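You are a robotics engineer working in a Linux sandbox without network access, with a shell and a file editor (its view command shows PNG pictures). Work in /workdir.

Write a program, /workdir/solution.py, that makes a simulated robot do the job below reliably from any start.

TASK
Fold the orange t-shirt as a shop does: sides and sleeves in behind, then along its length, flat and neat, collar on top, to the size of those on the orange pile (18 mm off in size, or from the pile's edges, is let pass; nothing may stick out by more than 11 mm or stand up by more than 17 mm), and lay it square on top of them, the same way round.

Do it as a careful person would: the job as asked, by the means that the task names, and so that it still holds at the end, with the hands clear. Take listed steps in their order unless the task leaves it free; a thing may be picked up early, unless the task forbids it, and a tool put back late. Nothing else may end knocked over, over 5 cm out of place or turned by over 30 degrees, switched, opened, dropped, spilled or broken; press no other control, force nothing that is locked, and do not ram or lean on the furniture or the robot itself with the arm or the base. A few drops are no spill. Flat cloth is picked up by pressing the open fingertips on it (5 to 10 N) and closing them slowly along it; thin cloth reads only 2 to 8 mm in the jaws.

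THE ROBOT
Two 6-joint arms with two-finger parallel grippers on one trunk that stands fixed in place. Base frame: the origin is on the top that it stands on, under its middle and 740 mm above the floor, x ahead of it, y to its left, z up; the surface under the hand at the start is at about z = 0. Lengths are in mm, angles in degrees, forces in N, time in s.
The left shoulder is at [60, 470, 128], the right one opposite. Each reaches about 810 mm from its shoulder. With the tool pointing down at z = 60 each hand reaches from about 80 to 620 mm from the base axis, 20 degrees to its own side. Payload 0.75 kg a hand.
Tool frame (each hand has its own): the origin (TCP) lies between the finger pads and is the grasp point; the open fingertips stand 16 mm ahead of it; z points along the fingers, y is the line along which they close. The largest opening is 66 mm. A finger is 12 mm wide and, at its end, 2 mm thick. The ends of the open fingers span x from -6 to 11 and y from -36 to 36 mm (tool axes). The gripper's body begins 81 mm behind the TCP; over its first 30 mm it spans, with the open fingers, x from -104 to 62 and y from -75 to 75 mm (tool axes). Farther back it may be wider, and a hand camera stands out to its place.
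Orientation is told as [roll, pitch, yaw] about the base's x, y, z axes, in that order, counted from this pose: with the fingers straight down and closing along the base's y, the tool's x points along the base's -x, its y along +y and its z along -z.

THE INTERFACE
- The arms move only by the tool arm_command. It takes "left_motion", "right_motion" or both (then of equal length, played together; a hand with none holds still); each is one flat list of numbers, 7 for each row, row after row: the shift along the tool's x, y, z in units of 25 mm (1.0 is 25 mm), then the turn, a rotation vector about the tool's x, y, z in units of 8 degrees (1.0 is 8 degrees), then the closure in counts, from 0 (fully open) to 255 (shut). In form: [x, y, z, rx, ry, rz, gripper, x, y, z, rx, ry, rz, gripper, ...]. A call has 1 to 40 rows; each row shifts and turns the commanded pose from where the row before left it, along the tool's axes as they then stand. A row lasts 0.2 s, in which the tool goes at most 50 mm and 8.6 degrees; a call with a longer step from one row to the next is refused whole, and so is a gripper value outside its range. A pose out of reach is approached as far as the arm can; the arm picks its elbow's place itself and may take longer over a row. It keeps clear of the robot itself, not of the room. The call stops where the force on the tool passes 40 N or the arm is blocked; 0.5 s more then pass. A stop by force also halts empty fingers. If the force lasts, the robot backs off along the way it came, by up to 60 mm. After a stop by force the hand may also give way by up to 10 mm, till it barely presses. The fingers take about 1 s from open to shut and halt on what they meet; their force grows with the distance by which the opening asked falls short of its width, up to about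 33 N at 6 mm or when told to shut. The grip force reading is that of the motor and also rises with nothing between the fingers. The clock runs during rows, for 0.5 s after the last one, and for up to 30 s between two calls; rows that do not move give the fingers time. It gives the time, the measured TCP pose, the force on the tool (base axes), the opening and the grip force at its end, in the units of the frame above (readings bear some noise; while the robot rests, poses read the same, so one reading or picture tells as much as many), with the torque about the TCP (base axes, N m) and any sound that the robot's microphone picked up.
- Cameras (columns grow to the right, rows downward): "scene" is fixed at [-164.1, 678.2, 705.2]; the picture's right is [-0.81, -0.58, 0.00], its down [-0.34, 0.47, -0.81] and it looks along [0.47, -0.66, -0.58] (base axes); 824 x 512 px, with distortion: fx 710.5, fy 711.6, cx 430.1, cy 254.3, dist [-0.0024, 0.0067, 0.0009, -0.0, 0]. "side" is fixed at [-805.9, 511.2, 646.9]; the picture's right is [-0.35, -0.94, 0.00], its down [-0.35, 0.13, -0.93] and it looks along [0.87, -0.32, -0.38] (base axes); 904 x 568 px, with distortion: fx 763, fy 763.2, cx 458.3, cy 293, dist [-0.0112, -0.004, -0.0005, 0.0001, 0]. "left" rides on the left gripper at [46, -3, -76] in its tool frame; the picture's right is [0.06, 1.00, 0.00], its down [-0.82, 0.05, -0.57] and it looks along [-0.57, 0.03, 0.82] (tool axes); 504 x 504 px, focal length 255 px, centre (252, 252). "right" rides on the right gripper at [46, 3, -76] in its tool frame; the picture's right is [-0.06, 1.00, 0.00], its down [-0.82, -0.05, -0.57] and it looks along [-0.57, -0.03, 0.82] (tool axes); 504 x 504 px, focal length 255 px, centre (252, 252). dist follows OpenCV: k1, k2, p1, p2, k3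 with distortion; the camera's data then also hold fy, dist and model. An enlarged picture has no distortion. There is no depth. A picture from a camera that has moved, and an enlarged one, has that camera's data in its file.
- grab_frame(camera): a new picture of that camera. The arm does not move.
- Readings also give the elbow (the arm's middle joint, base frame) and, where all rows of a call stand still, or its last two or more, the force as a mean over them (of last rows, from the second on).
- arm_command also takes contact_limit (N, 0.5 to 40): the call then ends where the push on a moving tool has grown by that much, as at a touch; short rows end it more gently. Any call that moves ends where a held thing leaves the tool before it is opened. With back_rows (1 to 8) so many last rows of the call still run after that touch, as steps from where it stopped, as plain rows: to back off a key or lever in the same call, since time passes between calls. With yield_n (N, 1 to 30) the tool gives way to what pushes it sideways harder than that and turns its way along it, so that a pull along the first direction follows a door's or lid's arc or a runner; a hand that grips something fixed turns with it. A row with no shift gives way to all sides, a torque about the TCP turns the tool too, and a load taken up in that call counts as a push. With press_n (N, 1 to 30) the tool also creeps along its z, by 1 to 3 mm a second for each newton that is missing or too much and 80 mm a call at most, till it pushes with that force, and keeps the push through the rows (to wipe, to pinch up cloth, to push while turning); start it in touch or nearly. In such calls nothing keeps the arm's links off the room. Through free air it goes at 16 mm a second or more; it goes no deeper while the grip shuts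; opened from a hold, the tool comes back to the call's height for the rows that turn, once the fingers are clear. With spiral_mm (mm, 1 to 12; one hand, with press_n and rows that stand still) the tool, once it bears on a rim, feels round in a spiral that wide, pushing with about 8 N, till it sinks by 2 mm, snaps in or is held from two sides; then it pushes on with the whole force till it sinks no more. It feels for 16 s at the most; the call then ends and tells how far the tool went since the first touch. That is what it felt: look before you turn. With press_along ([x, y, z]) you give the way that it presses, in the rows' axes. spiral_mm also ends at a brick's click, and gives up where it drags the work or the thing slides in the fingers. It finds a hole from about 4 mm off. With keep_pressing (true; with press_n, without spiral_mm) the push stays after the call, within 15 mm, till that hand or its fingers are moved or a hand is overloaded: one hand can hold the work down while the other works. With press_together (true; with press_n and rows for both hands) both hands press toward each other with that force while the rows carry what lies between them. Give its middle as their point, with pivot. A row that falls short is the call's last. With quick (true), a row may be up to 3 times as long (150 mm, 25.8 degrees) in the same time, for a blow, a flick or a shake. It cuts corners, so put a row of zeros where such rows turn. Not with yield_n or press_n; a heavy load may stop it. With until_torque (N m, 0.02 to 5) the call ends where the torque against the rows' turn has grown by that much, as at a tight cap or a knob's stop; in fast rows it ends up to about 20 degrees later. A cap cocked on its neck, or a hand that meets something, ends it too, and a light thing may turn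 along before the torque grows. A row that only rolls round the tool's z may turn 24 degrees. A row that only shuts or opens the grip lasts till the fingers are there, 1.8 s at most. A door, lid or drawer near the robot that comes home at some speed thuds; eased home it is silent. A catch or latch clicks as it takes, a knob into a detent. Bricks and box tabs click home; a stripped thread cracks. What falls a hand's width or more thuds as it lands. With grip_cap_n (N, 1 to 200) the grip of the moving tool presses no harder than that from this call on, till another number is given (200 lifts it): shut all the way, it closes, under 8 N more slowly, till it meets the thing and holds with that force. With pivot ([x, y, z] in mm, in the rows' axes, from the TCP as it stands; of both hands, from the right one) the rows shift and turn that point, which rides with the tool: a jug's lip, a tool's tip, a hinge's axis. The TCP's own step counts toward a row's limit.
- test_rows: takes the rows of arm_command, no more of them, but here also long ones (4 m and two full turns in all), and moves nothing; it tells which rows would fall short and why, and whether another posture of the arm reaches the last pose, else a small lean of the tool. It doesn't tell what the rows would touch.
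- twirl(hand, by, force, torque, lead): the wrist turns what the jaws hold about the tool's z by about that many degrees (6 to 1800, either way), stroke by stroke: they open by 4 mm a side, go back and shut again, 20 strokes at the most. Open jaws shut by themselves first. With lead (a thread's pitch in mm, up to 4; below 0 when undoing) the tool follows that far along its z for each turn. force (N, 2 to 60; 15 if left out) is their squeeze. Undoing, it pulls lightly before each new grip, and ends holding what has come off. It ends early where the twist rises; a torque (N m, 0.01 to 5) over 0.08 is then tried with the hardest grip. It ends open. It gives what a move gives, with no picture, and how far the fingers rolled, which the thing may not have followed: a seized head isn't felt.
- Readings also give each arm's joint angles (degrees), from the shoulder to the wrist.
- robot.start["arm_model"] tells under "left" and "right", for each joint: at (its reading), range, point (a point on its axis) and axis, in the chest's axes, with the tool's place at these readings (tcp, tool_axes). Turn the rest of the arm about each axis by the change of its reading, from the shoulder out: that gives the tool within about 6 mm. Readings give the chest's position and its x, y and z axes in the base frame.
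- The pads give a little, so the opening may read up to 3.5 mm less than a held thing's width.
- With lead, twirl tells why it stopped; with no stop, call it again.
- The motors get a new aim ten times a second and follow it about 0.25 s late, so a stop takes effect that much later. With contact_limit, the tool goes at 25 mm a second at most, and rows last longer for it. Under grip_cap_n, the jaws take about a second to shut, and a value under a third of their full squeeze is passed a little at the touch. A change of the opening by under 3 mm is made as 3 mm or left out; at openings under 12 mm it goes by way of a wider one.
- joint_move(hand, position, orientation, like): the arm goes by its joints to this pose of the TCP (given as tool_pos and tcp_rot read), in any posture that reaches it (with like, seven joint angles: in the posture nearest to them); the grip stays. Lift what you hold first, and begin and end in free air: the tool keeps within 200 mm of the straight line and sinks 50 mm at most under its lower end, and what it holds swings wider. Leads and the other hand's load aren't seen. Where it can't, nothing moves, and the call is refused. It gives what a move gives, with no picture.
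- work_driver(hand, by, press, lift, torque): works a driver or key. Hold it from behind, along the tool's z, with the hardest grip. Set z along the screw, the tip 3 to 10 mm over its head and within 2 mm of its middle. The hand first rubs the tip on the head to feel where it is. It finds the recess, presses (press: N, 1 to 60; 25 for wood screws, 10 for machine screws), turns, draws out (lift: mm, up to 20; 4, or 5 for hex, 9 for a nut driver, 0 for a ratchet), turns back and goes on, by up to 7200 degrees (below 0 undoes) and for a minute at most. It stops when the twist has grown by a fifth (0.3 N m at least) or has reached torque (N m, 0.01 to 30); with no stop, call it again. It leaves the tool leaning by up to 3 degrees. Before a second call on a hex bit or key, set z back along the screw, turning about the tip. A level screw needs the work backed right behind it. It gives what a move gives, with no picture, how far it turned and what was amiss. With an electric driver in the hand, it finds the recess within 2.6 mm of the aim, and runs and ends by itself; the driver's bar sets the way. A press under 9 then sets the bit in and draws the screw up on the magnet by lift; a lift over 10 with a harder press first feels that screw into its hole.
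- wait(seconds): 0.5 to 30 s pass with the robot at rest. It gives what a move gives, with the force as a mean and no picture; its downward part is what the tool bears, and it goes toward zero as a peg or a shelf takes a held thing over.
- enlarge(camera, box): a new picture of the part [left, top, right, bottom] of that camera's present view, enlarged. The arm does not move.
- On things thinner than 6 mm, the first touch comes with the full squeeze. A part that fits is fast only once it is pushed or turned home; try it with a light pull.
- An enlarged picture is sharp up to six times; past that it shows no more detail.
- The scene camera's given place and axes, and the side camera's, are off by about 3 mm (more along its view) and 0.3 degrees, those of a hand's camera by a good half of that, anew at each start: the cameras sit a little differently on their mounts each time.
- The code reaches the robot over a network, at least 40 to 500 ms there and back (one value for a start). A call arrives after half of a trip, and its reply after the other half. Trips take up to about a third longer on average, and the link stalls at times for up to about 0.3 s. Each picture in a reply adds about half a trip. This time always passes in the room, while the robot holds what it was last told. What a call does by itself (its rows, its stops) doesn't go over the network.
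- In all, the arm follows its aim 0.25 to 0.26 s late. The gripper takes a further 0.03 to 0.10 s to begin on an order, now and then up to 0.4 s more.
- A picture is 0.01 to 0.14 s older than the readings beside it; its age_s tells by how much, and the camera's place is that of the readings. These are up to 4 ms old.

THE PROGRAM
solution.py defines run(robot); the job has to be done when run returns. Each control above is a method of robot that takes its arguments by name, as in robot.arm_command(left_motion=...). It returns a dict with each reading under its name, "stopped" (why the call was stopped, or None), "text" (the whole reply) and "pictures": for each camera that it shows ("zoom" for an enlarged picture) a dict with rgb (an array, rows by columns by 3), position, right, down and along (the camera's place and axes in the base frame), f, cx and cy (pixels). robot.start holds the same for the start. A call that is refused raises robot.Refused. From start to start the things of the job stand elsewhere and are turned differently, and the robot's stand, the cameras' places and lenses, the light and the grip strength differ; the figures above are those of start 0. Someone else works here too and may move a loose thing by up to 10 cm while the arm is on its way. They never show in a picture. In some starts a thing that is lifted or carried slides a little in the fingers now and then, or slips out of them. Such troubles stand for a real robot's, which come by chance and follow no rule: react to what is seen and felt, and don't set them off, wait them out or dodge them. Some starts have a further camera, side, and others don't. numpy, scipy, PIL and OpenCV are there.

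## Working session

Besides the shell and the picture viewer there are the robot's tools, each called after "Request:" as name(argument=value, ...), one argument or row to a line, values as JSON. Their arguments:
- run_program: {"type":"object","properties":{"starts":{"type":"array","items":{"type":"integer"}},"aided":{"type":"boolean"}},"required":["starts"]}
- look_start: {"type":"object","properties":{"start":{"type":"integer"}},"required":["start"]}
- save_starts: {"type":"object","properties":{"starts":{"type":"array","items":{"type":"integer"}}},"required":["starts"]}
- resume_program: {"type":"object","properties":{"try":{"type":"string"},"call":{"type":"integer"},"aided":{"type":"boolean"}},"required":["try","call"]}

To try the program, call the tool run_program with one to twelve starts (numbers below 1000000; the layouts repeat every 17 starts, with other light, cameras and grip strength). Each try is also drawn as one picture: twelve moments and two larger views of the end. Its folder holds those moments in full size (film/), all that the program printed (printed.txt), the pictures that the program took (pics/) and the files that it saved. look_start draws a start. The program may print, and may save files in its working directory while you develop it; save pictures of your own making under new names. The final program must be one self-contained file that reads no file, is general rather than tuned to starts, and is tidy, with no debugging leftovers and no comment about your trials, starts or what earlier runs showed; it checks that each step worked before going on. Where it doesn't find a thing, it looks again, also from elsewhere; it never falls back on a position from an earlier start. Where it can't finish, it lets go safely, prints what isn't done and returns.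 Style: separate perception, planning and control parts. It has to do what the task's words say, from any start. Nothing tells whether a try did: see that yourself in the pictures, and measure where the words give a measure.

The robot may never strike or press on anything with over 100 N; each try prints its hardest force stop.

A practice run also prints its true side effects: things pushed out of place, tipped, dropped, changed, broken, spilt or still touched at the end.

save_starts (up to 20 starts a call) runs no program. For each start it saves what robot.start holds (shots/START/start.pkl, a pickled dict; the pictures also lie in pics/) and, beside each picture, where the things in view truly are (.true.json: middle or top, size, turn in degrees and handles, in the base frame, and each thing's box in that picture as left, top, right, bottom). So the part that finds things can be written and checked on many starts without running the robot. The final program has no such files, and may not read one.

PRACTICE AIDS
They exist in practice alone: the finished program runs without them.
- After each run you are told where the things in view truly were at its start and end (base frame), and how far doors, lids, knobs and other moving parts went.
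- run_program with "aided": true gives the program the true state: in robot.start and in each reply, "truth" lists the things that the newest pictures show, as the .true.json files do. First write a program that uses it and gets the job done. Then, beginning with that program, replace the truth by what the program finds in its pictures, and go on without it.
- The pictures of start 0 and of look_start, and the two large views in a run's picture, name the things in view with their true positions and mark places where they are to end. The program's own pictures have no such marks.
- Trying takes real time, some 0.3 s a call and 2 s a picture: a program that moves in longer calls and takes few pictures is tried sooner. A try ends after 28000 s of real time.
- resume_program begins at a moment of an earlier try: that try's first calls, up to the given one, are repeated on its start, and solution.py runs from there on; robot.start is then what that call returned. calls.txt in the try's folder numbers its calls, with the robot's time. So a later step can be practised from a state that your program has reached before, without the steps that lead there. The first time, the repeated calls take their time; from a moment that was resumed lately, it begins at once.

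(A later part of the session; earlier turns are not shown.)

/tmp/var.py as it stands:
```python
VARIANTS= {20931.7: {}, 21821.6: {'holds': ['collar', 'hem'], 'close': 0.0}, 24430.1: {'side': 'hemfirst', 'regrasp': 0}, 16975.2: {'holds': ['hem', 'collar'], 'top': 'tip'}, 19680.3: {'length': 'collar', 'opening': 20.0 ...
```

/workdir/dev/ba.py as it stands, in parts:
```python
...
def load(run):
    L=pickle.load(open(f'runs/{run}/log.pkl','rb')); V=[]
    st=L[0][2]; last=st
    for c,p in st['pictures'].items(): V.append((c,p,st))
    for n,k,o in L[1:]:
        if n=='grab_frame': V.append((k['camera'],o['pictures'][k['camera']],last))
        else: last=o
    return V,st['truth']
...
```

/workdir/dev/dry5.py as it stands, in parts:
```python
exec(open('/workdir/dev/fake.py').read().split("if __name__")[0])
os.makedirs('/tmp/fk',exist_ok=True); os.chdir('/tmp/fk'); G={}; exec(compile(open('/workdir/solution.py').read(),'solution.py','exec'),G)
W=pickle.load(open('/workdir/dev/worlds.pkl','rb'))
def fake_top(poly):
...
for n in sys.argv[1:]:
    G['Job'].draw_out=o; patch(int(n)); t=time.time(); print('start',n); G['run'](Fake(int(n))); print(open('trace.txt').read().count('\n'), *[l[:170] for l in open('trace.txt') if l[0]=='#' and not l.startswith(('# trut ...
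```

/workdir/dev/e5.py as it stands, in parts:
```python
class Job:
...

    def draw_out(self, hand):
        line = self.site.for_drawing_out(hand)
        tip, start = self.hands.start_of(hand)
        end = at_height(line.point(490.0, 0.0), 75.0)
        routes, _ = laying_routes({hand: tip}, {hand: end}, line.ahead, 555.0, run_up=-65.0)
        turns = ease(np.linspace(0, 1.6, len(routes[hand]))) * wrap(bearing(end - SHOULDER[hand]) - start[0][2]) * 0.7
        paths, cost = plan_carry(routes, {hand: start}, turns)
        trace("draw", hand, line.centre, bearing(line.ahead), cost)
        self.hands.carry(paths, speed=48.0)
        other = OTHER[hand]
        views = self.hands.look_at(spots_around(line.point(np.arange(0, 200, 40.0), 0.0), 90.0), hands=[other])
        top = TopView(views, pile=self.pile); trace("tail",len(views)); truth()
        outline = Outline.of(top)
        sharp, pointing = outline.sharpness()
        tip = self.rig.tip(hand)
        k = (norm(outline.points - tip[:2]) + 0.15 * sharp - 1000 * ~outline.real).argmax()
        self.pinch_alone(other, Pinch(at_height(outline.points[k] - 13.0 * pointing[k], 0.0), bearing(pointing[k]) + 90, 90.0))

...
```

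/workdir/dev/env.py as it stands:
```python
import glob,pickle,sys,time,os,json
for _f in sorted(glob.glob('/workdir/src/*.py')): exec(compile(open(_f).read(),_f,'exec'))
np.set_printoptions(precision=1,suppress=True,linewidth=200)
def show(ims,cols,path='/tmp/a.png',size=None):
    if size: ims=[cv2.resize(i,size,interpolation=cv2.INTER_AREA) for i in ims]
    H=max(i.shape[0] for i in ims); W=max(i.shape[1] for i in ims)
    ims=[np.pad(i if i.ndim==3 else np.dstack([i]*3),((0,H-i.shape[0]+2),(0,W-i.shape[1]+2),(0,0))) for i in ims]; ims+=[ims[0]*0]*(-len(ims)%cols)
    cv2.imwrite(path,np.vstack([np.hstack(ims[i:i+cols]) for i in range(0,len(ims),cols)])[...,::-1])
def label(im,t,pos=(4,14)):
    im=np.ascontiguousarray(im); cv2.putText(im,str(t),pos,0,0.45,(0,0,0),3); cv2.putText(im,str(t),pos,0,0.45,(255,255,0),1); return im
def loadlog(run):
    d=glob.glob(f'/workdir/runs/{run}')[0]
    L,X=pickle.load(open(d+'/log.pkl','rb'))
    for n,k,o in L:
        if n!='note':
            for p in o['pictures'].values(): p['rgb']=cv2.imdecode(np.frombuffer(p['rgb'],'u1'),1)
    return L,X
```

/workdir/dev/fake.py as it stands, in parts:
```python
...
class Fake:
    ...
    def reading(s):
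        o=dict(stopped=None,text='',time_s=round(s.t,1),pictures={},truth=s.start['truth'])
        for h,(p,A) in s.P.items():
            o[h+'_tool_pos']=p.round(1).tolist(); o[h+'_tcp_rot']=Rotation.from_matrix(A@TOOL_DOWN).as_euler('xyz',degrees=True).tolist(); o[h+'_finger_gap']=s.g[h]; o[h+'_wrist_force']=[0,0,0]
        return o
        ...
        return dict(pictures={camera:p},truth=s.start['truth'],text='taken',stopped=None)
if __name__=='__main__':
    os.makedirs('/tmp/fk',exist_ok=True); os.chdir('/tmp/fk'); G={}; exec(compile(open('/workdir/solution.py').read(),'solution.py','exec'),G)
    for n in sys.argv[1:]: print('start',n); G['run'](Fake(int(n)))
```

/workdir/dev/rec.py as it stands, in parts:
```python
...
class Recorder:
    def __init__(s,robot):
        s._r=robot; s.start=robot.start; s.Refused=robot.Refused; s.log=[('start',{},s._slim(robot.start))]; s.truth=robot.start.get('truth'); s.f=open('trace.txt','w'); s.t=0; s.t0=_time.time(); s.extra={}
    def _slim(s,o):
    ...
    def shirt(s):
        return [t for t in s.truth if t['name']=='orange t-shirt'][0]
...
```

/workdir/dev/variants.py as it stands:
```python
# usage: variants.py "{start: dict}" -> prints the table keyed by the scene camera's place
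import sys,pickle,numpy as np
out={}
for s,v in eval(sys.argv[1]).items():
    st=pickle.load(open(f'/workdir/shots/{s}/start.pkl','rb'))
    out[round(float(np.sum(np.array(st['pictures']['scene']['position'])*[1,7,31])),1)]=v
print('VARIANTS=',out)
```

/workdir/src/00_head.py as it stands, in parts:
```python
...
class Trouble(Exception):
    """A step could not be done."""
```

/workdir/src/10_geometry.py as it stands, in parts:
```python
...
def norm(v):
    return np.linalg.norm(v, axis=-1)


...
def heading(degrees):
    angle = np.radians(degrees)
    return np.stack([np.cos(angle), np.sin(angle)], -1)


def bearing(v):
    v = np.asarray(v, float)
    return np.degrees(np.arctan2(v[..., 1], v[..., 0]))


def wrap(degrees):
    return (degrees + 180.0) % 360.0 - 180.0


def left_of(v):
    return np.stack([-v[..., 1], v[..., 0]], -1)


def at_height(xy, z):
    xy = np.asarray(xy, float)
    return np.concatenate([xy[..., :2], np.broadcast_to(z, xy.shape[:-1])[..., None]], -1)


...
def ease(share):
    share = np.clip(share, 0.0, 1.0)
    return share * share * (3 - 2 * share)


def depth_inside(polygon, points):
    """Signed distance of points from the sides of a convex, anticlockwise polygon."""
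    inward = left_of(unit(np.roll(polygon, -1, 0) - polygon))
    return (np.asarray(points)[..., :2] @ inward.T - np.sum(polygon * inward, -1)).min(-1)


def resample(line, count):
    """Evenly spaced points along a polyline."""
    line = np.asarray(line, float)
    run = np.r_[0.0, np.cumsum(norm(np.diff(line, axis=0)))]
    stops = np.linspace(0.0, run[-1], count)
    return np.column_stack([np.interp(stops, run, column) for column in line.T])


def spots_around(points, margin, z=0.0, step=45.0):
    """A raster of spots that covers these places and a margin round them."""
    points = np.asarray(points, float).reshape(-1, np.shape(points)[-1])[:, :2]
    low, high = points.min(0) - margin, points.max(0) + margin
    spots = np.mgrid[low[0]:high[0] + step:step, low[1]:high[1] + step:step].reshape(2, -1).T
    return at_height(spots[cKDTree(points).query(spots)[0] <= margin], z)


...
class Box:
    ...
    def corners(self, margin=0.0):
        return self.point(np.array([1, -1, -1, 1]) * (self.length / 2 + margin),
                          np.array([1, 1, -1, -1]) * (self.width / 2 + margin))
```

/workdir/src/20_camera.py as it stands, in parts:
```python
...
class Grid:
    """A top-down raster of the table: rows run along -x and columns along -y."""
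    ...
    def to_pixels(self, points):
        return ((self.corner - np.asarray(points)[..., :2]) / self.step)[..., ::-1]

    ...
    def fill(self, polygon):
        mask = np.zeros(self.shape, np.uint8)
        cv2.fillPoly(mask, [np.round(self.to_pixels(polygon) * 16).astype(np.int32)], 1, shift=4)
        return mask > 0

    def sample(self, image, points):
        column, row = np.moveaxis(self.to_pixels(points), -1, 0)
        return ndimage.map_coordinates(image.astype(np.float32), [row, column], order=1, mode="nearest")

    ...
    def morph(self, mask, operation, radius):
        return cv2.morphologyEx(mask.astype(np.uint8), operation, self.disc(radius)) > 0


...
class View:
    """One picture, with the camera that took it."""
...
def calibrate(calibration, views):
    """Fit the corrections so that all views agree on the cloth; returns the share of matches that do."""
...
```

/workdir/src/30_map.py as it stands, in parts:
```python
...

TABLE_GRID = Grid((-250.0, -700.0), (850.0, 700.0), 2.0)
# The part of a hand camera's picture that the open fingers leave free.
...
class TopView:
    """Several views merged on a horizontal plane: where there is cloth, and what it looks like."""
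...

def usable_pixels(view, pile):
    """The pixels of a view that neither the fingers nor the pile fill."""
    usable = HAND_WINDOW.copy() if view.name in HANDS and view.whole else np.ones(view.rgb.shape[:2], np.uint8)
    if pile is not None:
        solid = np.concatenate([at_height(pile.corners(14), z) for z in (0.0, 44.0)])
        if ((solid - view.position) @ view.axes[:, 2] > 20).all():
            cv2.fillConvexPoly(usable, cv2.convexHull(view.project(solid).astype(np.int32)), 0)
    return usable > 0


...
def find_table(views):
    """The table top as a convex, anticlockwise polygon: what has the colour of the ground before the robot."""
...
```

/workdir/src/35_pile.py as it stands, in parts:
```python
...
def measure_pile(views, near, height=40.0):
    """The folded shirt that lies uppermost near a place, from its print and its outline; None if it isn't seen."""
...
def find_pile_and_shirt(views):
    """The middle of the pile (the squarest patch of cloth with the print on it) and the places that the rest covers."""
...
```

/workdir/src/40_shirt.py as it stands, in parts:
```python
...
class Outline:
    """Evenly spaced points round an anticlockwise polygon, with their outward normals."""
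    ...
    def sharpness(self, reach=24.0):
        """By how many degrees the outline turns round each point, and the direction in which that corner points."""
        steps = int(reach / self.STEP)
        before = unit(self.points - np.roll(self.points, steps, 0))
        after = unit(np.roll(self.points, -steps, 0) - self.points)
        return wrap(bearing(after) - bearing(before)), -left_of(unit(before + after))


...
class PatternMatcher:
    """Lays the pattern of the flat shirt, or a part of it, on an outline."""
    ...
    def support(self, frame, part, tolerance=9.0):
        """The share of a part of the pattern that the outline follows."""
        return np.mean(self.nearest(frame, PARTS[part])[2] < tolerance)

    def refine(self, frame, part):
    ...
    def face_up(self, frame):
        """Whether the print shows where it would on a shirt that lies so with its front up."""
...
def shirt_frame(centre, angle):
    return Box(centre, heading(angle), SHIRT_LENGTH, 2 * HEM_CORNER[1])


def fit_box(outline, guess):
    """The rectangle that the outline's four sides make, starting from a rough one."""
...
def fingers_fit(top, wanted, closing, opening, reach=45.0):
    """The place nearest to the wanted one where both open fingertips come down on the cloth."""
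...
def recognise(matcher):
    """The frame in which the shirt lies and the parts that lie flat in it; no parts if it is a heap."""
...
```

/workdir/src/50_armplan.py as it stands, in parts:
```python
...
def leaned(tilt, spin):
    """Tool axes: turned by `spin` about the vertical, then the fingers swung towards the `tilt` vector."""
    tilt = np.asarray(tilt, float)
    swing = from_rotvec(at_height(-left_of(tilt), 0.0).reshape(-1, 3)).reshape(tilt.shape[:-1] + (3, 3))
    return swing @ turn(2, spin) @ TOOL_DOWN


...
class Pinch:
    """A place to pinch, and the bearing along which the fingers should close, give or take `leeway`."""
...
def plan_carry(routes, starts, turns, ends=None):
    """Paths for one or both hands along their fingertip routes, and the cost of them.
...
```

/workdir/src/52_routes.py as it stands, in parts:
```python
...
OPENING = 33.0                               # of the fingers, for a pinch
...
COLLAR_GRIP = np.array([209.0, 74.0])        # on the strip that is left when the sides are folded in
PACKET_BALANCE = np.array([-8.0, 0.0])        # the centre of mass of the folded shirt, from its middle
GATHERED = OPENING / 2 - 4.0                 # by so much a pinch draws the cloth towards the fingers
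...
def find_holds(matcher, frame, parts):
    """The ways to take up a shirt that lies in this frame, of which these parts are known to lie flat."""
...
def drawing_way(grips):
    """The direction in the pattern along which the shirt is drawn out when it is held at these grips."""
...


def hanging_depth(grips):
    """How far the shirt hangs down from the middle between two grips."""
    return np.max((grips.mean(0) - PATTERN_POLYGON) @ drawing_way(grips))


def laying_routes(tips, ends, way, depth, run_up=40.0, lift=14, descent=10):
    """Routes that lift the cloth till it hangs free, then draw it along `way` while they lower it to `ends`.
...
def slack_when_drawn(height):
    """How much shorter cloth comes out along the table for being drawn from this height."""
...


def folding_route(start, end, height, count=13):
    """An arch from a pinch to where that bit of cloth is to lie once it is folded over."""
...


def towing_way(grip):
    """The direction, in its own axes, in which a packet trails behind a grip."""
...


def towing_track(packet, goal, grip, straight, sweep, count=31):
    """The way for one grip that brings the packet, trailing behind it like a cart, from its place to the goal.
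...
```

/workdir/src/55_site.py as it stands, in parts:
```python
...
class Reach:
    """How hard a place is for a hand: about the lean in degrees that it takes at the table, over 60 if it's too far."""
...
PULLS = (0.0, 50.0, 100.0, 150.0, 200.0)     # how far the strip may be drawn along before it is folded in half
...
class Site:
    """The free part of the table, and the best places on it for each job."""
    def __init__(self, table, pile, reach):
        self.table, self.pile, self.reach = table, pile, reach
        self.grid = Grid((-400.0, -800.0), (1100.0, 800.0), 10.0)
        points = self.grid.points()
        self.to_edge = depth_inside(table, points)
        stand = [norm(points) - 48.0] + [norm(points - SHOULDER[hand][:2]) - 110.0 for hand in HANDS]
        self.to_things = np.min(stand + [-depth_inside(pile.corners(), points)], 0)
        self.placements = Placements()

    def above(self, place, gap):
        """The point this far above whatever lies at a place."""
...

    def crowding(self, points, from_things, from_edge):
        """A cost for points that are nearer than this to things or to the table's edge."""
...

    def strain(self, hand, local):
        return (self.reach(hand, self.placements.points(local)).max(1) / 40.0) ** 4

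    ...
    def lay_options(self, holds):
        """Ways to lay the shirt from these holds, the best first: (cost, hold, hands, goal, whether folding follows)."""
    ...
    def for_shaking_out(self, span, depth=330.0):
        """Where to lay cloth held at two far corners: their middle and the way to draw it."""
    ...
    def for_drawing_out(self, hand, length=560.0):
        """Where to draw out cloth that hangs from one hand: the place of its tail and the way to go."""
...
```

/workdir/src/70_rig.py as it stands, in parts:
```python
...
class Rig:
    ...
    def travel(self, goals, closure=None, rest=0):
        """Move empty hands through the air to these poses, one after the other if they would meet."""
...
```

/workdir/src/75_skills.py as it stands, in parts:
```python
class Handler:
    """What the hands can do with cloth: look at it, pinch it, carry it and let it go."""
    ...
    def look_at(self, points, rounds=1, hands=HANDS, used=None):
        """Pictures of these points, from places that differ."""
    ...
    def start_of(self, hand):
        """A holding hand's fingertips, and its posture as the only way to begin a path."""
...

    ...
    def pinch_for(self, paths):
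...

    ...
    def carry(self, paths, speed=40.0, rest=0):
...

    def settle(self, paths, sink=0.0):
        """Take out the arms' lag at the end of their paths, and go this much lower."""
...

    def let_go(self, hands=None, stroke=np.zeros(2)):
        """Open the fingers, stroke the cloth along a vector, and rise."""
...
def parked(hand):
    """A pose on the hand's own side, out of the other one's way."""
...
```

```bash
cd /workdir && sed -i 's/PACKET_BALANCE = np.array(\[-8.0, 0.0\])/PACKET_BALANCE = np.array([-7.0, 0.0])/' src/52_routes.py && cat > src/45_folded.py <<'EOF'


# =============================================================================
# Perception: the shirt while it is being folded
# =============================================================================

def fit_line(along, across):
    """Offset and slope of the line that most points follow, and each point's distance from it."""
    weight = np.ones(len(along))
    for _ in range(5):
        slope, offset = np.polyfit(along, across, 1, w=weight)
        misses = across - offset - slope * along
        weight = 1 / np.sqrt(1 + (misses / 3.0) ** 2)
    return offset, slope, misses


def measure_first_fold(matcher, expected, side, width):
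    """For a shirt with one side folded in: its frame, and the strip of this width that begins at the fold; else None."""
    part = ("half", -side)
    frame = max(matcher.refine(expected, part), matcher.fit(part)[0], key=lambda frame: matcher.support(frame, part, 13.0))
    along, across = (frame.local(matcher.points) * [1, side]).T
    on_fold = (side * matcher.normals @ left_of(frame.ahead) > 0.7) & (along > -225) & (along < 200) & (across > 50)
    trace("first fold", 100 * matcher.support(frame, part, 13.0), on_fold.sum())
    if matcher.support(frame, part, 13.0) < 0.7 or on_fold.sum() < 70 or matcher.face_up(frame):
        return None
    offset, slope, misses = fit_line(along[on_fold], across[on_fold])
    trace("first fold line", offset, np.degrees(slope), misses.min(), misses.max())
    if abs(offset - width / 2) > 22 or abs(slope) > 0.08 or np.percentile(np.abs(misses), 95) > 12:
        return None
    angle = bearing(frame.ahead) + side * np.degrees(np.arctan(slope))
    return frame, Box(frame.point(0.0, side * (offset - width / 2)), heading(angle), SHIRT_LENGTH, width)


def rectangle_misfit(outline, box):
    """How far the outline sticks out of a box, and how far it falls short of the box's sides away from the corners."""
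    local = np.abs(box.local(outline.points[outline.real])) - [box.length / 2, box.width / 2]
    return local.max(), -local.max(1)[local.min(1) < -45].min()


def strip_ends(outline, strip):
    """How far along the strip the hem and the neck points lie, on its left and on its right."""
    along, across = strip.local(outline.points[outline.real]).T
    halves = [(side * across > 20) & (side * across < 88) for side in (1, -1)]
    return (np.array([np.median(along[half & (along < 0)]) for half in halves]),
            np.array([np.percentile(along[half & (along > 0)], 85) for half in halves]))
EOF
cat > src/57_moves.py <<'EOF'


# =============================================================================
# Planning: whole moves
# =============================================================================

FOLD_ALLOWANCE = 9.0                         # a flap's grip is put down so much short, for the cloth in the pinch


def plan_pinch_and_carry(pinches, routes, turns=None, wish=None):
    """Paths from these pinches along these routes, and their cost."""
    starts = {hand: pinch.options(hand) for hand, pinch in pinches.items()}
    if not all(starts.values()):
        return None, np.inf
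    return plan_carry(routes, starts, np.zeros(len(next(iter(routes.values())))) if turns is None else turns, wish)


def plan_lay(hold, hands, goal):
    """Paths that take the shirt up by a hold and draw it out flat in the frame `goal`; None if the arms can't."""
    way = drawing_way(hold.grips) @ goal.axes()
    height = V['lay_height'] if hold.side else 12.0
    ends = {hand: at_height(goal.point(*grip) - way * (GATHERED + slack_when_drawn(height)), height)
            for hand, grip in zip(hands, hold.grips)}
    pinches = {hand: Pinch(point, hold.closing) for hand, point in zip(hands, hold.points)}
    for run_up in (V['run_up'], 30.0, 0.0):
        routes, turns = laying_routes(dict(zip(hands, hold.points)), ends, way, hanging_depth(hold.grips), run_up)
        paths, cost = plan_pinch_and_carry(pinches, routes, turns)
        if cost < IMPOSSIBLE / 50:
            trace("lay plan", run_up, cost)
            return paths
    return None


def flap_route(start, grip, strip):
    """The arch that folds the cloth at `grip`, given in the strip's axes, in over the strip's side."""
    side = np.sign(grip[1])
    end = strip.point(grip[0], side * (strip.width + FOLD_ALLOWANCE) - grip[1])
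    return folding_route(start, at_height(end, V['flap_z']), 0.75 * (abs(grip[1]) - strip.width / 2))


def plan_two_hand_fold(points, closing, routes, wish=None, leeway=45.0):
    """Paths that pinch at two points and follow two routes, with the hands shared out the better way."""
    options = [plan_pinch_and_carry({hand: Pinch(point, closing, leeway) for hand, point in zip(hands, points)},
                                    dict(zip(hands, routes)), wish=wish) for hands in itertools.permutations(HANDS)]
    return min(options, key=lambda option: option[1])


def plan_halving(site, strip, points, ends):
    """Paths that draw the strip along as far as is needed and fold its collar end over; also the packet to expect."""
    best = None, None, IMPOSSIBLE
    lean = np.outer(ease(np.linspace(-0.5, 1.5, 17)), V['end_lean'] * strip.ahead)
    for pull in PULLS:
        step = at_height(pull * strip.ahead, 0.0)
        routes = [np.vstack([np.linspace(point, point + step + 14.0 * UP, 5)[:-1],
                             folding_route(point + step + 14.0 * UP, end + step, 165.0)]) for point, end in zip(points, ends)]
        paths, cost = plan_two_hand_fold(points, bearing(strip.ahead), routes, {hand: lean for hand in HANDS}, 30.0)
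        cost += 0.1 * pull + site.crowding(np.array(points) + step, 50.0, 30.0) * (pull > 0)
        if cost < best[2]:
            best = paths, Box(strip.point(pull - strip.length / 4, 0.0), -strip.ahead, strip.length / 2, strip.width), cost
        if best[2] < 0.1 * pull + 25.0:
            break
    trace("halving plan", best[2])
    return best[:2]


def towing_routes(site, packet, goal, grip):
    """Ways to tow the packet by this grip onto the pile, as (cost, route, turns)."""
    way = towing_way(grip)
    outline = resample(np.vstack([packet.local(packet.corners()), packet.local(packet.corners())[:1]]), 25) - grip
    run = np.ptp(outline @ way)
    options = []
    for straight, *sweep in itertools.product((run - 60.0, run, run + 70.0), *[(0.3, 0.6, 1.0, 1.6, 2.4)] * 2):
        track, turns = towing_track(packet, goal, grip, straight, sweep)
        ahead = heading(bearing(packet.ahead) + turns)[:, None]
        cloth = track[:, None] + outline[:, :1] * ahead + outline[:, 1:] * left_of(ahead)
        steps = np.diff(track, axis=0)
        left = np.r_[np.cumsum(norm(steps)[::-1])[::-1], 0.0]
        steering = np.abs(wrap(bearing(steps) - bearing(way @ packet.axes()) - (turns[1:] + turns[:-1]) / 2))
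        to_pile = -depth_inside(site.pile.corners(), cloth).max(1)
        cost = (left[0] / 250.0 + np.mean((steering / 35.0) ** 4) + 0.5 * (steering.max() / 50.0) ** 4
                + np.sum(np.maximum(5.0 - to_pile[left > straight + 40.0], 0) / 25.0) ** 2
                + np.mean((steering[to_pile[1:] < 0] / 12.0) ** 2) + site.off_table(cloth[left > 60.0].reshape(-1, 2)))
        top, lift = site.pile.height + V['tow_end_z'], V['tow_lift']
        climb = 16.0 + (lift - 16.0) * np.maximum.accumulate(ease((95.0 - to_pile) / 80.0))
        height = np.minimum(climb, top + np.maximum(left - 30.0, 0) / 1.3)
        route = at_height(track - np.minimum(left[0] - left, 60.0)[:, None] / 60.0 * V['tow_short'] * (way @ goal.axes()), height)
        start = at_height(track[0], PACKET_PRESSED)
        options.append((cost, np.vstack([start, route[0] * [1, 1, 0] + max(route[0, 2] - 20.0, 14.0) * UP, route[1:]]), np.r_[0.0, turns]))
    return sorted(options, key=lambda option: option[0])


PACKET_PRESSED = 3.0                         # how much higher than one layer the folded shirt is under the fingertips


def packet_grips(packet):
    """Where a folded shirt may be pinched to be towed, in its own axes."""
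    along, across = packet.length / 2 - OPENING / 2 - 6.0, packet.width / 2 - OPENING / 2 - 6.0
    return {'side': [(PACKET_BALANCE[0], across), (PACKET_BALANCE[0], -across)],
            'corner': [(-along, across), (-along, -across)], 'end': [(-along, 0.0)], 'collar': [(along - 15.0, 0.0)],
            'front': [(along - 22.0, across - 12.0), (along - 22.0, 12.0 - across)]}


def plan_tow(site, packet, goal, grips):
    """The hand and the path that tow the packet onto the pile; None if there is no way."""
    best = None, IMPOSSIBLE
    for grip in np.array(grips):
        for cost, route, turns in towing_routes(site, packet, goal, grip)[:2]:
            for hand in HANDS:
                if cost < best[1] and site.reach(hand, route).max() < 75.0:
                    pinch = Pinch(route[0], bearing(towing_way(grip) @ packet.axes()), 30.0)
                    paths, effort = plan_pinch_and_carry({hand: pinch}, {hand: route}, turns)
                    if cost + effort / 12.0 < best[1] and effort < IMPOSSIBLE:
                        best = paths, cost + effort / 12.0
                        note = (hand, grip, cost, effort, turns[-1], route[0], route[-1])
    if best[0]: trace("tow plan", *note)
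    return best
EOF
python3 - <<'EOF'
def sub(path,a,b,n=1):
    s=open(path).read(); assert a in s,(path,a); open(path,'w').write(s.replace(a,b,n))
sub('/workdir/src/55_site.py','''        self.to_things = np.min(stand + [-depth_inside(pile.corners(), points)], 0)
''','''        self.to_stand = np.min(stand, 0)
        self.to_things = np.minimum(self.to_stand, -depth_inside(pile.corners(), points))
''')
sub('/workdir/src/55_site.py','''    def strain(self, hand, local):''','''    def off_table(self, points):
        """A cost for cloth that would rub on the robot's stand or hang over the table's edge."""
        return (max(12.0 - self.grid.sample(self.to_stand, points).min(), 0) / 8.0) ** 2 + (max(-self.grid.sample(self.to_edge, points).min(), 0) / 20.0) ** 2

    def strain(self, hand, local):''')
sub('/workdir/src/30_map.py','''

def usable_pixels''','''
    def unseen_rim(self, pile):
        """The places next to the cloth that no view shows, but for those that the pile hides."""
        places = self.grid.points()[self.grid.morph(self.mask, cv2.MORPH_DILATE, 8) & ~self.seen & ~self.mask]
        return places[(depth_inside(pile.corners(45.0), places) < 0) & (norm(places) > 70.0)]


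def usable_pixels''')
EOF
cat > src/80_job.py <<'EOF'


# =============================================================================
# The job
# =============================================================================

WHOLE_TABLE = at_height(np.mgrid[-20:800:80, -600:601:80].reshape(2, -1).T, 0.0)


class Job:
    """The steps of the job, each checked before the next."""

    def __init__(self, robot):
        self.rig = Rig(robot)
        self.hands = Handler(self.rig)
        self.reach = Reach()
        self.pile = self.site = self.top = None

    def survey(self):
        """Calibrate, and find the table, the pile and the shirt."""
        rig, used, views = self.rig, {hand: [] for hand in HANDS}, []
        fixed = [View(name, picture, rig.calibration) for name, picture in rig.robot.start["pictures"].items() if name not in HANDS]
        for _ in range(3):
            views += self.hands.look_at(WHOLE_TABLE, 3, used=used)
            found = find_pile_and_shirt(views)
            if found is None:
                continue
            close = self.hands.look_at(np.vstack([spots_around(found[1], 20.0, 30.0, 30.0), spots_around([found[0]], 150.0, 35.0)]),
                                       3, used=used)
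            views += close
            agreement = calibrate(rig.calibration, views[-14:] + fixed)
            trace("calib", 100 * agreement); rig.robot.extra['cal'] = rig.calibration.values
            found = find_pile_and_shirt(views[-12:])
            self.pile = measure_pile(views[-12:], found[0]) if found and agreement > 0.5 else None
            if self.pile is not None:
                self.site = Site(find_table(views), self.pile, self.reach)
                self.top = TopView(close, pile=self.pile)
                trace("pile", self.pile.centre, bearing(self.pile.ahead), self.pile.length, self.pile.width, self.pile.height); rig.robot.extra['pile'] = vars(self.pile)
                return
        raise Trouble("the shirt and the pile were not found")

    def inspect(self, places, tag, z=3.0):
        """Let go, and look at the shirt, which should be at these places, till all its outline is seen."""
        self.hands.let_go()
        used = {hand: [] for hand in HANDS}
        views = self.hands.look_at(spots_around(places, 70.0, 0.0, 55.0), 2, used=used)
        for _ in range(3):
            self.top = TopView(views, z=z, pile=self.pile)
            unseen = self.top.unseen_rim(self.pile) if self.top.mask.sum() > 2000 else WHOLE_TABLE
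            if len(unseen) < 40:
                break
            views += self.hands.look_at(spots_around(unseen, 130.0), 1, used=used)
        trace("inspect", tag, len(views)); truth()

    # ----- spreading -----

    def tip_pinch(self, top, place, pointing):
        closing = bearing(pointing) + 90.0
        return Pinch(fingers_fit(top, place - 14.0 * pointing, closing, OPENING), closing, 90.0)

    def pinch_alone(self, hand, top, pinch):
        options = pinch.options(hand)
        if not options:
            raise Trouble("the cloth is out of reach")
        _, tilt, spin = options[0]
        point = fingers_fit(top, pinch.point[:2], spin + 90.0, OPENING, 24.0)
        axes = leaned(tilt, spin)
        self.hands.pinch({hand: (point - TIP * axes[:, 2], axes)})

    def draw_out(self, hand):
        """Let the cloth hang from one hand, draw it out on the table and pinch its far end with the other."""
        line = self.site.for_drawing_out(hand)
        tip, start = self.hands.start_of(hand)
        end = at_height(line.point(490.0, 0.0), 75.0)
        routes, _ = laying_routes({hand: tip}, {hand: end}, line.ahead, 555.0, run_up=-65.0)
        turns = ease(np.linspace(0, 1.6, len(routes[hand]))) * wrap(bearing(end - SHOULDER[hand]) - start[0][2]) * 0.7
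        paths, cost = plan_carry(routes, {hand: start}, turns)
        trace("draw", hand, line.centre, bearing(line.ahead), cost)
        self.hands.carry(paths, speed=48.0)
        other = OTHER[hand]
        views = self.hands.look_at(spots_around(line.point(np.arange(0, 200, 40.0), 0.0), 90.0), hands=[other])
        top = TopView(views, pile=self.pile); trace("tail", len(views)); truth()
        if top.mask.sum() < 500:
            raise Trouble("the cloth's end isn't seen")
        outline = Outline.of(top)
        sharp, pointing = outline.sharpness()
        k = (norm(outline.points - self.rig.tip(hand)[:2]) + 0.15 * sharp - 1000 * ~outline.real).argmax()
        self.pinch_alone(other, top, self.tip_pinch(top, outline.points[k], pointing[k]))

    def shake_out(self):
        """Find two far corners of the cloth by letting it hang, and lay it out by them; returns where it lies."""
        outline = Outline.of(self.top)
        sharp, pointing = outline.sharpness()
        score = 0.5 * sharp + norm(outline.points - outline.points.mean(0)) - 1000 * ~outline.real
        options = []
        for k in np.nonzero(score == ndimage.maximum_filter1d(score, 15, mode="wrap"))[0]:
            pinch = self.tip_pinch(self.top, outline.points[k], pointing[k])
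            crowd = self.site.crowding(pinch.point[None], 45.0, 25.0)
            options += [(score[k] - 6 * pinch.cost(hand) - 15 * crowd, hand, pinch) for hand in HANDS]
        _, hand, pinch = max(options, key=lambda option: option[0])
        self.pinch_alone(hand, self.top, pinch)
        self.draw_out(hand)
        for _ in range(V['regrasp']):
            self.hands.let_go([hand])
            self.rig.travel({hand: parked(hand)})
            hand = OTHER[hand]
            self.draw_out(hand)
        tips, starts = ({hand: self.hands.start_of(hand)[k] for hand in HANDS} for k in (0, 1))
        span = norm(self.rig.tip("left") - self.rig.tip("right")) + 8.0
        frame = self.site.for_shaking_out(span, 350.0)
        across = left_of(frame.ahead) * np.sign(frame.ahead[0]) * span / 2
        ends = {hand: self.site.above(frame.centre + SIDE[hand] * across, 10.0) for hand in HANDS}
        routes, turns = laying_routes(tips, ends, frame.ahead, 360.0, 25.0)
        paths, cost = plan_carry(routes, starts, turns)
        trace("shake", span, frame.centre, bearing(frame.ahead), cost)
        self.hands.carry(paths, speed=45.0)
        return np.vstack([frame.point(-depth, np.linspace(-1, 1, 9) * (span / 2 - 0.4 * depth)) for depth in (0, 100, 200, 300)])

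    def spread_and_fold_one_side(self):
        """Bring the shirt a step nearer to lying flat; once it does, fold a side in and return its frame and that side."""
        matcher = PatternMatcher(self.top)
        frame, parts = recognise(matcher)
        options = self.site.lay_options(find_holds(matcher, frame, parts)) if parts else []
        trace("parts", sorted(map(str, parts)), parts and matcher.face_up(frame), *[(round(o[0]), o[1].side, o[1].exact, o[2][0][0], o[4]) for o in options])
        for cost, hold, hands, goal, fold_follows in options[:4]:
            paths = plan_lay(hold, hands, goal) if cost < 150.0 else None
            if paths:
                trace("lay", hold.side, hands[0], fold_follows, hold.grips, goal.centre, bearing(goal.ahead))
                self.hands.pinch_for(paths)
                self.hands.carry(paths, speed=42.0)
                if fold_follows:
                    self.fold_held_side(hands, hold, replace(goal, width=self.pile.width))
                self.inspect(goal.point(*np.vstack([PATTERN.points[::10], 0.5 * PATTERN.points[::20]]).T), "first" if fold_follows else "lay")
                return (goal, hold.side) if fold_follows else None
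        self.inspect(self.shake_out(), "shake")
        return None

    # ----- folding -----

    def put_down_flap(self, paths, way):
        self.hands.carry(paths, speed=28.0)
        self.hands.settle(paths, 2.0)
        self.hands.let_go(stroke=way * V['stroke'])

    def fold_held_side(self, hands, hold, strip):
        tips, starts = ({hand: self.hands.start_of(hand)[k] for hand in hands} for k in (0, 1))
        routes = {hand: flap_route(tips[hand], grip, strip) for hand, grip in zip(hands, hold.grips)}
        paths, cost = plan_carry(routes, starts, np.zeros(len(routes[hands[0]])))
        trace("flap", cost)
        self.put_down_flap(paths, -hold.side * left_of(strip.ahead))

    def fold_other_side(self, expected, side):
        """Fold the second side in, parallel to the first; returns the strip, or None if the first fold is amiss."""
        matcher = PatternMatcher(self.top)
        found = measure_first_fold(matcher, expected, side, self.pile.width)
        holds = [hold for hold in find_holds(matcher, found[0], ()) if hold.side == -side] if found else []
        if not holds:
            return None
        hold, strip = holds[0], found[1]
        routes = [flap_route(point, strip.local(point), strip) for point in hold.points]
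        paths, cost = plan_two_hand_fold(hold.points, hold.closing, routes)
        trace("second", cost, hold.exact, strip.local(hold.points))
        if cost > IMPOSSIBLE:
            return None
        self.hands.pinch_for(paths)
        self.put_down_flap(paths, side * left_of(strip.ahead))
        return strip

    def fold_in_half(self, strip):
        """Fold the collar end of the strip over onto its hem; returns the packet to expect."""
        outline = Outline.of(self.top)
        hem, neck = strip_ends(outline, strip)
        trace("ends", hem, neck)
        points = [fingers_fit(self.top, strip.point(end - NECK_POINT[0] + COLLAR_GRIP[0], side * COLLAR_GRIP[1]), bearing(strip.ahead), OPENING)
                  for side, end in zip((1, -1), neck)]
        along, across = strip.local(np.array(points)).T
        ends = at_height(strip.point(hem.mean() + neck - along + V['half_allow'], across), V['half_z'])
        paths, packet = plan_halving(self.site, strip, points, ends)
        if paths is None:
            raise Trouble("the collar end is out of reach")
        self.hands.pinch_for(paths)
        self.put_down_flap(paths, -strip.ahead)
        return packet

    # ----- stacking -----

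    def stack(self, packet):
        paths, cost = plan_tow(self.site, packet, self.pile, sum((packet_grips(packet)[kind] for kind in V['tow']), []))
        if paths is None:
            raise Trouble("there is no way to the pile")
        self.hands.pinch_for(paths)
        self.hands.carry(paths, speed=24.0)
        self.hands.settle(paths, 2.0)
        self.hands.let_go()
        self.inspect(self.pile.corners(), "final")

    def measure(self, guess, tag, z):
        self.inspect(guess.point(*np.mgrid[-1:1.1:0.25, -1:1.1:0.5].reshape(2, -1) * [[guess.length / 2], [guess.width / 2]]), tag, z)
        outline = Outline.of(self.top)
        box = fit_box(outline, guess)
        trace(tag, box.length, box.width, guess.local(box.centre), wrap(bearing(box.ahead) - bearing(guess.ahead)), *rectangle_misfit(outline, box))
        return box, rectangle_misfit(outline, box)

    def run(self):
        self.survey()
        strip = None
        for _ in range(8):
            try:
                folded = self.spread_and_fold_one_side()
                for _ in range(2 if folded else 0):
                    try:
                        guess = self.fold_other_side(*folded)
                    except Trouble as trouble:
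                        trace("trouble", trouble)
                        self.inspect(folded[0].corners(), "first")
                        continue
                    if guess:
                        strip, misfit = self.measure(guess, "strip", 6.0)
                        if max(misfit) > 35: strip = None
                    break
                if strip: break
            except Trouble as trouble:
                trace("trouble", trouble)
                self.inspect(spots_around([[330.0, 0.0]], 250.0), "trouble")
        else:
            raise Trouble("the shirt could not be spread")
        for _ in range(2):
            try:
                packet, misfit = self.measure(self.fold_in_half(strip), "packet", 10.0)
                break
            except Trouble as trouble:
                trace("trouble", trouble)
                strip, misfit = self.measure(strip, "strip", 6.0)
        else:
            raise Trouble("not halved")
        self.stack(packet)
EOF
cat > dev/e6.py <<'EOF'

BASE=dict(regrasp=1,skew=0.0,lay_height=22.0,run_up=60.0,flap_z=11.0,stroke=0.0,end_lean=0.0,half_allow=10.0,half_z=22.0,
          tow=['side'],tow_lift=70.0,tow_end_z=14.0,tow_short=10.0)
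def experiment(rec):
    global trace, truth, V
    trace=rec.note
    def truth():
        t=[t for t in (rec.truth or []) if t['name']=='orange t-shirt']
        if t: rec.note('truth',np.array(t[0]['own_corners']+[t[0]['neck']]),100*t[0]['lies_open'],t[0]['top_z'])
    key=round(float(np.sum(np.array(rec.start['pictures']['scene']['position'])*[1,7,31])),1)
    V={**BASE,**VARIANTS.get(key,{})}; trace(VARIANTS.get(key))
    job=Job(rec)
    try: job.run()
    except Trouble as t: trace('gave up',t); print('gave up',t); job.hands.let_go()
EOF
cat > dev/dry6.py <<'EOF'
exec(open('/workdir/dev/fake.py').read().split("if __name__")[0])
os.makedirs('/tmp/fk',exist_ok=True); os.chdir('/tmp/fk'); G={}; exec(compile(open('/workdir/solution.py').read(),'solution.py','exec'),G)
W=pickle.load(open('/workdir/dev/worlds.pkl','rb'))
_r=Fake.reading
def reading(s):
    o=_r(s)
    for h in HANDS: o[h+'_wrist_force']=[0,0,10.0*(s.P[h][0][2]<25)]
    return o
Fake.reading=reading
def fake_top(poly):
    t=G['TopView'].__new__(G['TopView']); t.grid=G['TABLE_GRID']; t.mask=t.cloth=t.orange=t.grid.fill(poly); t.seen=np.ones_like(t.mask); return t
J=G['Job']; orig={k:getattr(J,k) for k in ('draw_out','measure')}; plan_lay0=G['plan_lay']; plan_tow0=G['plan_tow']; REACH=G['Reach'](); G['Reach']=lambda:REACH
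SHEET=[]
def patch(n):
    table,c,a,heap=W[n%17]; st={}
    def survey(s):
        s.pile=G['Pile'](c,a,233.,210.,38.); s.site=G['Site'](table,s.pile,s.reach)
        m=np.asarray(heap).reshape(-1,np.shape(heap)[-1]).mean(0)[:2]
        s.top=fake_top(m+heading(np.arange(0,360,20.))*(90+20*np.sin(np.arange(18)*2.))[:,None])
    def plan_lay(hold,hands,goal): st['goal']=goal; st['side']=hold.side; return plan_lay0(hold,hands,goal)
    def measure(s,guess,tag,z): st['guess']=guess; return orig['measure'](s,guess,tag,z)
    def inspect(s,places,tag,z=3):
        s.hands.let_go(); s.hands.look_at(spots_around(places,70.,0.,55.),2)
        P=G['PATTERN_POLYGON'].copy(); f=st.get('goal')
        if tag=='shake':
            f=shirt_frame(np.mean(places,0),[130,-130][n%2]); P=P*[1,[1,-1][n%2]]; P=np.array([p for p in P*[1,[1,-1][n%2]] if not (p[1]*[1,-1][n%2]<-160 and p[0]<100)])
        if tag=='first': P=PATTERN.points.copy(); P[:,1]=st['side']*np.minimum(st['side']*P[:,1],104)
        if tag=='strip': f=st['guess']; P=PATTERN.points.copy(); P[:,1]=np.clip(P[:,1],-104,104)
        if tag=='packet': f=st['guess']; P=f.local(f.corners())
        s.top=fake_top(f.point(*P.T))
    def draw_out(s,hand):
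        TV=G['TopView']; line=s.site.for_drawing_out(hand); top=fake_top(line.point(np.array([0,60,480,480,60.]),np.array([0,-50,-10,10,50.])))
        G['TopView']=lambda *a,**k: top
        try: orig['draw_out'](s,hand)
        finally: G['TopView']=TV
    def plan_tow(site,packet,goal,grips):
        r=plan_tow0(site,packet,goal,grips); g=Grid((-100,-620),(800,620),4.); im=np.dstack([g.fill(table)*np.uint8(120)]*3); im[site.grid.sample(site.to_stand,g.points())<0]=0
        L=lambda p,c,k=True: cv2.polylines(im,[g.to_pixels(p).round().astype(np.int32)],k,c,1)
        for b,c in((packet,(255,255,0)),(goal,(255,128,0)),(st['guess'],(0,255,0))): L(b.corners(),c); L(b.point([0,150],[0,0]),c)
        L(st['goal'].point(*PATTERN_POLYGON.T),(0,0,255))
        if r[0]:
            for p in r[0].values(): L(p.tcp+16*p.axes[:,:,2],(255,255,255),False)
        SHEET.append(label(im,f'{n%17} {r[1]:.1f}')); return r
    J.survey=survey; J.inspect=inspect; J.draw_out=draw_out; J.measure=measure; G['plan_lay']=plan_lay; G['plan_tow']=plan_tow
skip=('# truth','# pinched','# placed')+tuple('# '+w for w in os.environ.get('SKIP','').split(',') if w)
for n in sys.argv[1:]:
    patch(int(n)); t=time.time(); print('start',n); G['run'](Fake(int(n))); print(*[l[:190] for l in open('trace.txt') if l[0]=='#' and not l.startswith(skip)],sep='')
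if SHEET: show(SHEET,4)
EOF
python3 dev/variants.py "{}" > /tmp/var.py; dev/build.sh dev/rec.py /tmp/var.py dev/e6.py; python3 dev/dry6.py 41 43
```

```text
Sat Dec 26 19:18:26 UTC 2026
start 41
gave up not halved
real 20
# None
# parts [] set()
# draw left [226.0, 16.0] 45.0 22.4
# tail 1
# draw right [226.0, -16.0] -67.5 26.6
# tail 1
# shake 477.7 [514.0, -128.0] 0.0 8.5
# parts ["('half', -1)", 'collar'] False (19, -1, False, 'r', False) (36, -1, False, 'l', False)
# lay plan 60.0 58.8
# lay -1 right False [[111.0, -236.0], [-204.4, -149.2]] [242.0, -32.0] -75.0
# parts ["('half', -1)", "('half', 1)", 'collar', 'hem'] False (3, 1, True, 'r', True) (20, -1, True, 'r', True) (20, 1, True, 'r', False) (28, -1, True, 'r', False) (43, 1, True, 'l', True)# lay plan 60.0 27.3
# lay 1 right True [[111.0, 236.0], [-229.0, 147.0]] [402.0, -32.0] -127.5
# flap 5.7
# first fold 100.0 106
# first fold line 106.4 0.1 -0.7 0.6
# second 6.2 True [[111.4, -237.7], [-230.0, -147.9]]
# strip 480.0 210.4 [-3.3, 0.1] -0.0 5.8 9.1
# ends [-239.9, -239.7] [243.8, 243.3]
# halving plan 10000.0
# trouble the collar end is out of reach
# strip 480.2 210.4 [-3.2, 0.2] -0.0 5.9 9.7
# ends [-239.9, -239.9] [243.7, 243.8]
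# halving plan 10000.0
# trouble the collar end is out of reach
# strip 480.4 210.4 [-3.0, 0.1] -0.0 4.8 9.3
# gave up not halved

start 43
real 18
# None
# parts [] set()
# draw right [226.0, -16.0] -52.5 24.4
# tail 1
# draw left [226.0, 16.0] 67.5 26.8
# tail 1
# shake 479.0 [546.0, -64.0] -7.5 4.4
# parts ["('half', -1)", 'collar'] False (18, -1, False, 'r', False) (42, -1, False, 'l', False)
# lay plan 60.0 59.2
# lay -1 right False [[111.0, -236.0], [-204.1, -147.7]] [242.0, -32.0] -75.0
# parts ["('half', -1)", "('half', 1)", 'collar', 'hem'] False (2, 1, True, 'r', True) (17, -1, True, 'r', True) (18, 1, True, 'r', False) (27, -1, True, 'r', False) (43, 0, True, 'r', False# lay plan 60.0 26.5
# lay 1 right True [[111.0, 236.0], [-229.0, 147.0]] [418.0, 32.0] -120.0
# flap 2.0
# first fold 100.0 106
# first fold line 105.9 0.2 -0.7 0.6
# second 6.6 True [[111.2, -237.8], [-230.6, -146.9]]
# strip 480.9 210.4 [-3.5, -0.0] 0.0 5.5 8.9
# ends [-240.3, -240.3] [244.1, 244.0]
# halving plan 27.6
# packet 242.4 211.8 [0.2, -0.2] 0.0 0.3 0.5
# tow plan right [-7.0, -83.4] 26.2 9.1 -37.1 [523.9, 48.3, 3.0] [345.2, -506.3, 52.0]
```

```bash
cd /workdir && cat > /tmp/t2.py <<'EOF'
exec(open('/workdir/dev/env.py').read())
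trace=print; V=dict(end_lean=0.0)
strip=shirt_frame(np.array([402.,-32]),-127.5); strip.width=210
points=[at_height(strip.point(209,s*74),0.) for s in (1,-1)]; ends=[at_height(strip.point(-199,s*74),22.) for s in (1,-1)]
for hands in itertools.permutations(HANDS):
    print(hands,[Pinch(p,-127.5,lee).options(h) for h,p in zip(hands,points) for lee in (30.,45.)])
for pull in PULLS:
    step = at_height(pull * strip.ahead, 0.0)
    routes = [np.vstack([np.linspace(point, point + step + 14.0 * UP, 5)[:-1], folding_route(point + step + 14.0 * UP, end + step, 165.0)]) for point, end in zip(points, ends)]
    print(pull,[plan_pinch_and_carry({h:Pinch(p,-127.5,30.) for h,p in zip(hands,points)},dict(zip(hands,routes)))[1] for hands in itertools.permutations(HANDS)],[plan_pinch_and_carry({h:Pinch(p,-127.5,30.)},{h:r})[1] for h in HANDS for p,r in zip(points,routes)])
EOF
python3 /tmp/t2.py | cut -c1-700
```

```text
('left', 'right') [[(np.float64(8.430018127401178), array([ 28.1, -48.7]), np.float64(-60.0))], [(np.float64(8.430018127401178), array([ 28.1, -48.7]), np.float64(-60.0))], [(np.float64(0.4144876667361737), array([-0.,  0.]), np.float64(135.0)), (np.float64(0.6273728860737002), array([-3.2,  1.9]), np.float64(-30.0))], [(np.float64(0.4144876667361737), array([-0.,  0.]), np.float64(135.0)), (np.float64(0.6273728860737002), array([-3.2,  1.9]), np.float64(-30.0))]]
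('right', 'left') [[(np.float64(0.3772284031942553), array([-3.2,  1.9]), np.float64(-30.0)), (np.float64(0.6460288734788044), array([ 2.7, -2.7]), np.float64(135.0))], [(np.float64(0.3772284031942553), array([-3.2,  1.9]), np.float64(-30.0)), (np.float64(0.6460288734788044), array([ 2.7, -2.7]), np.float64(135.0))], [], [(np.float64(7.520557293812032), array([  5.9, -44.6]), np.float64(-82.5)), (np.float64(10.597230754336053), array([  5.9, -44.6]), np.float64(97.5))]]
0.0 [np.float64(20117.622831342334), inf] [np.float64(30.03136940992404), inf, np.float64(6.095932670980372), np.float64(6.091144737524356)]
50.0 [np.float64(40092.82147875601), inf] [np.float64(30064.020488953647), inf, np.float64(2.820077465283658), np.float64(2.945998274419647)]
100.0 [np.float64(50121.2064047275), inf] [np.float64(50097.09495788753), inf, np.float64(1.3016728476386996), np.float64(1.711252466494698)]
150.0 [np.float64(60148.43259506223), inf] [np.float64(60123.802779574726), inf, np.float64(0.7005617365275887), np.float64(1.0414078167783678)]
200.0 [np.float64(70170.49621996739), inf] [np.float64(70148.10408913807), inf, np.float64(0.3772284031942553), np.float64(1.298130508143695)]
```

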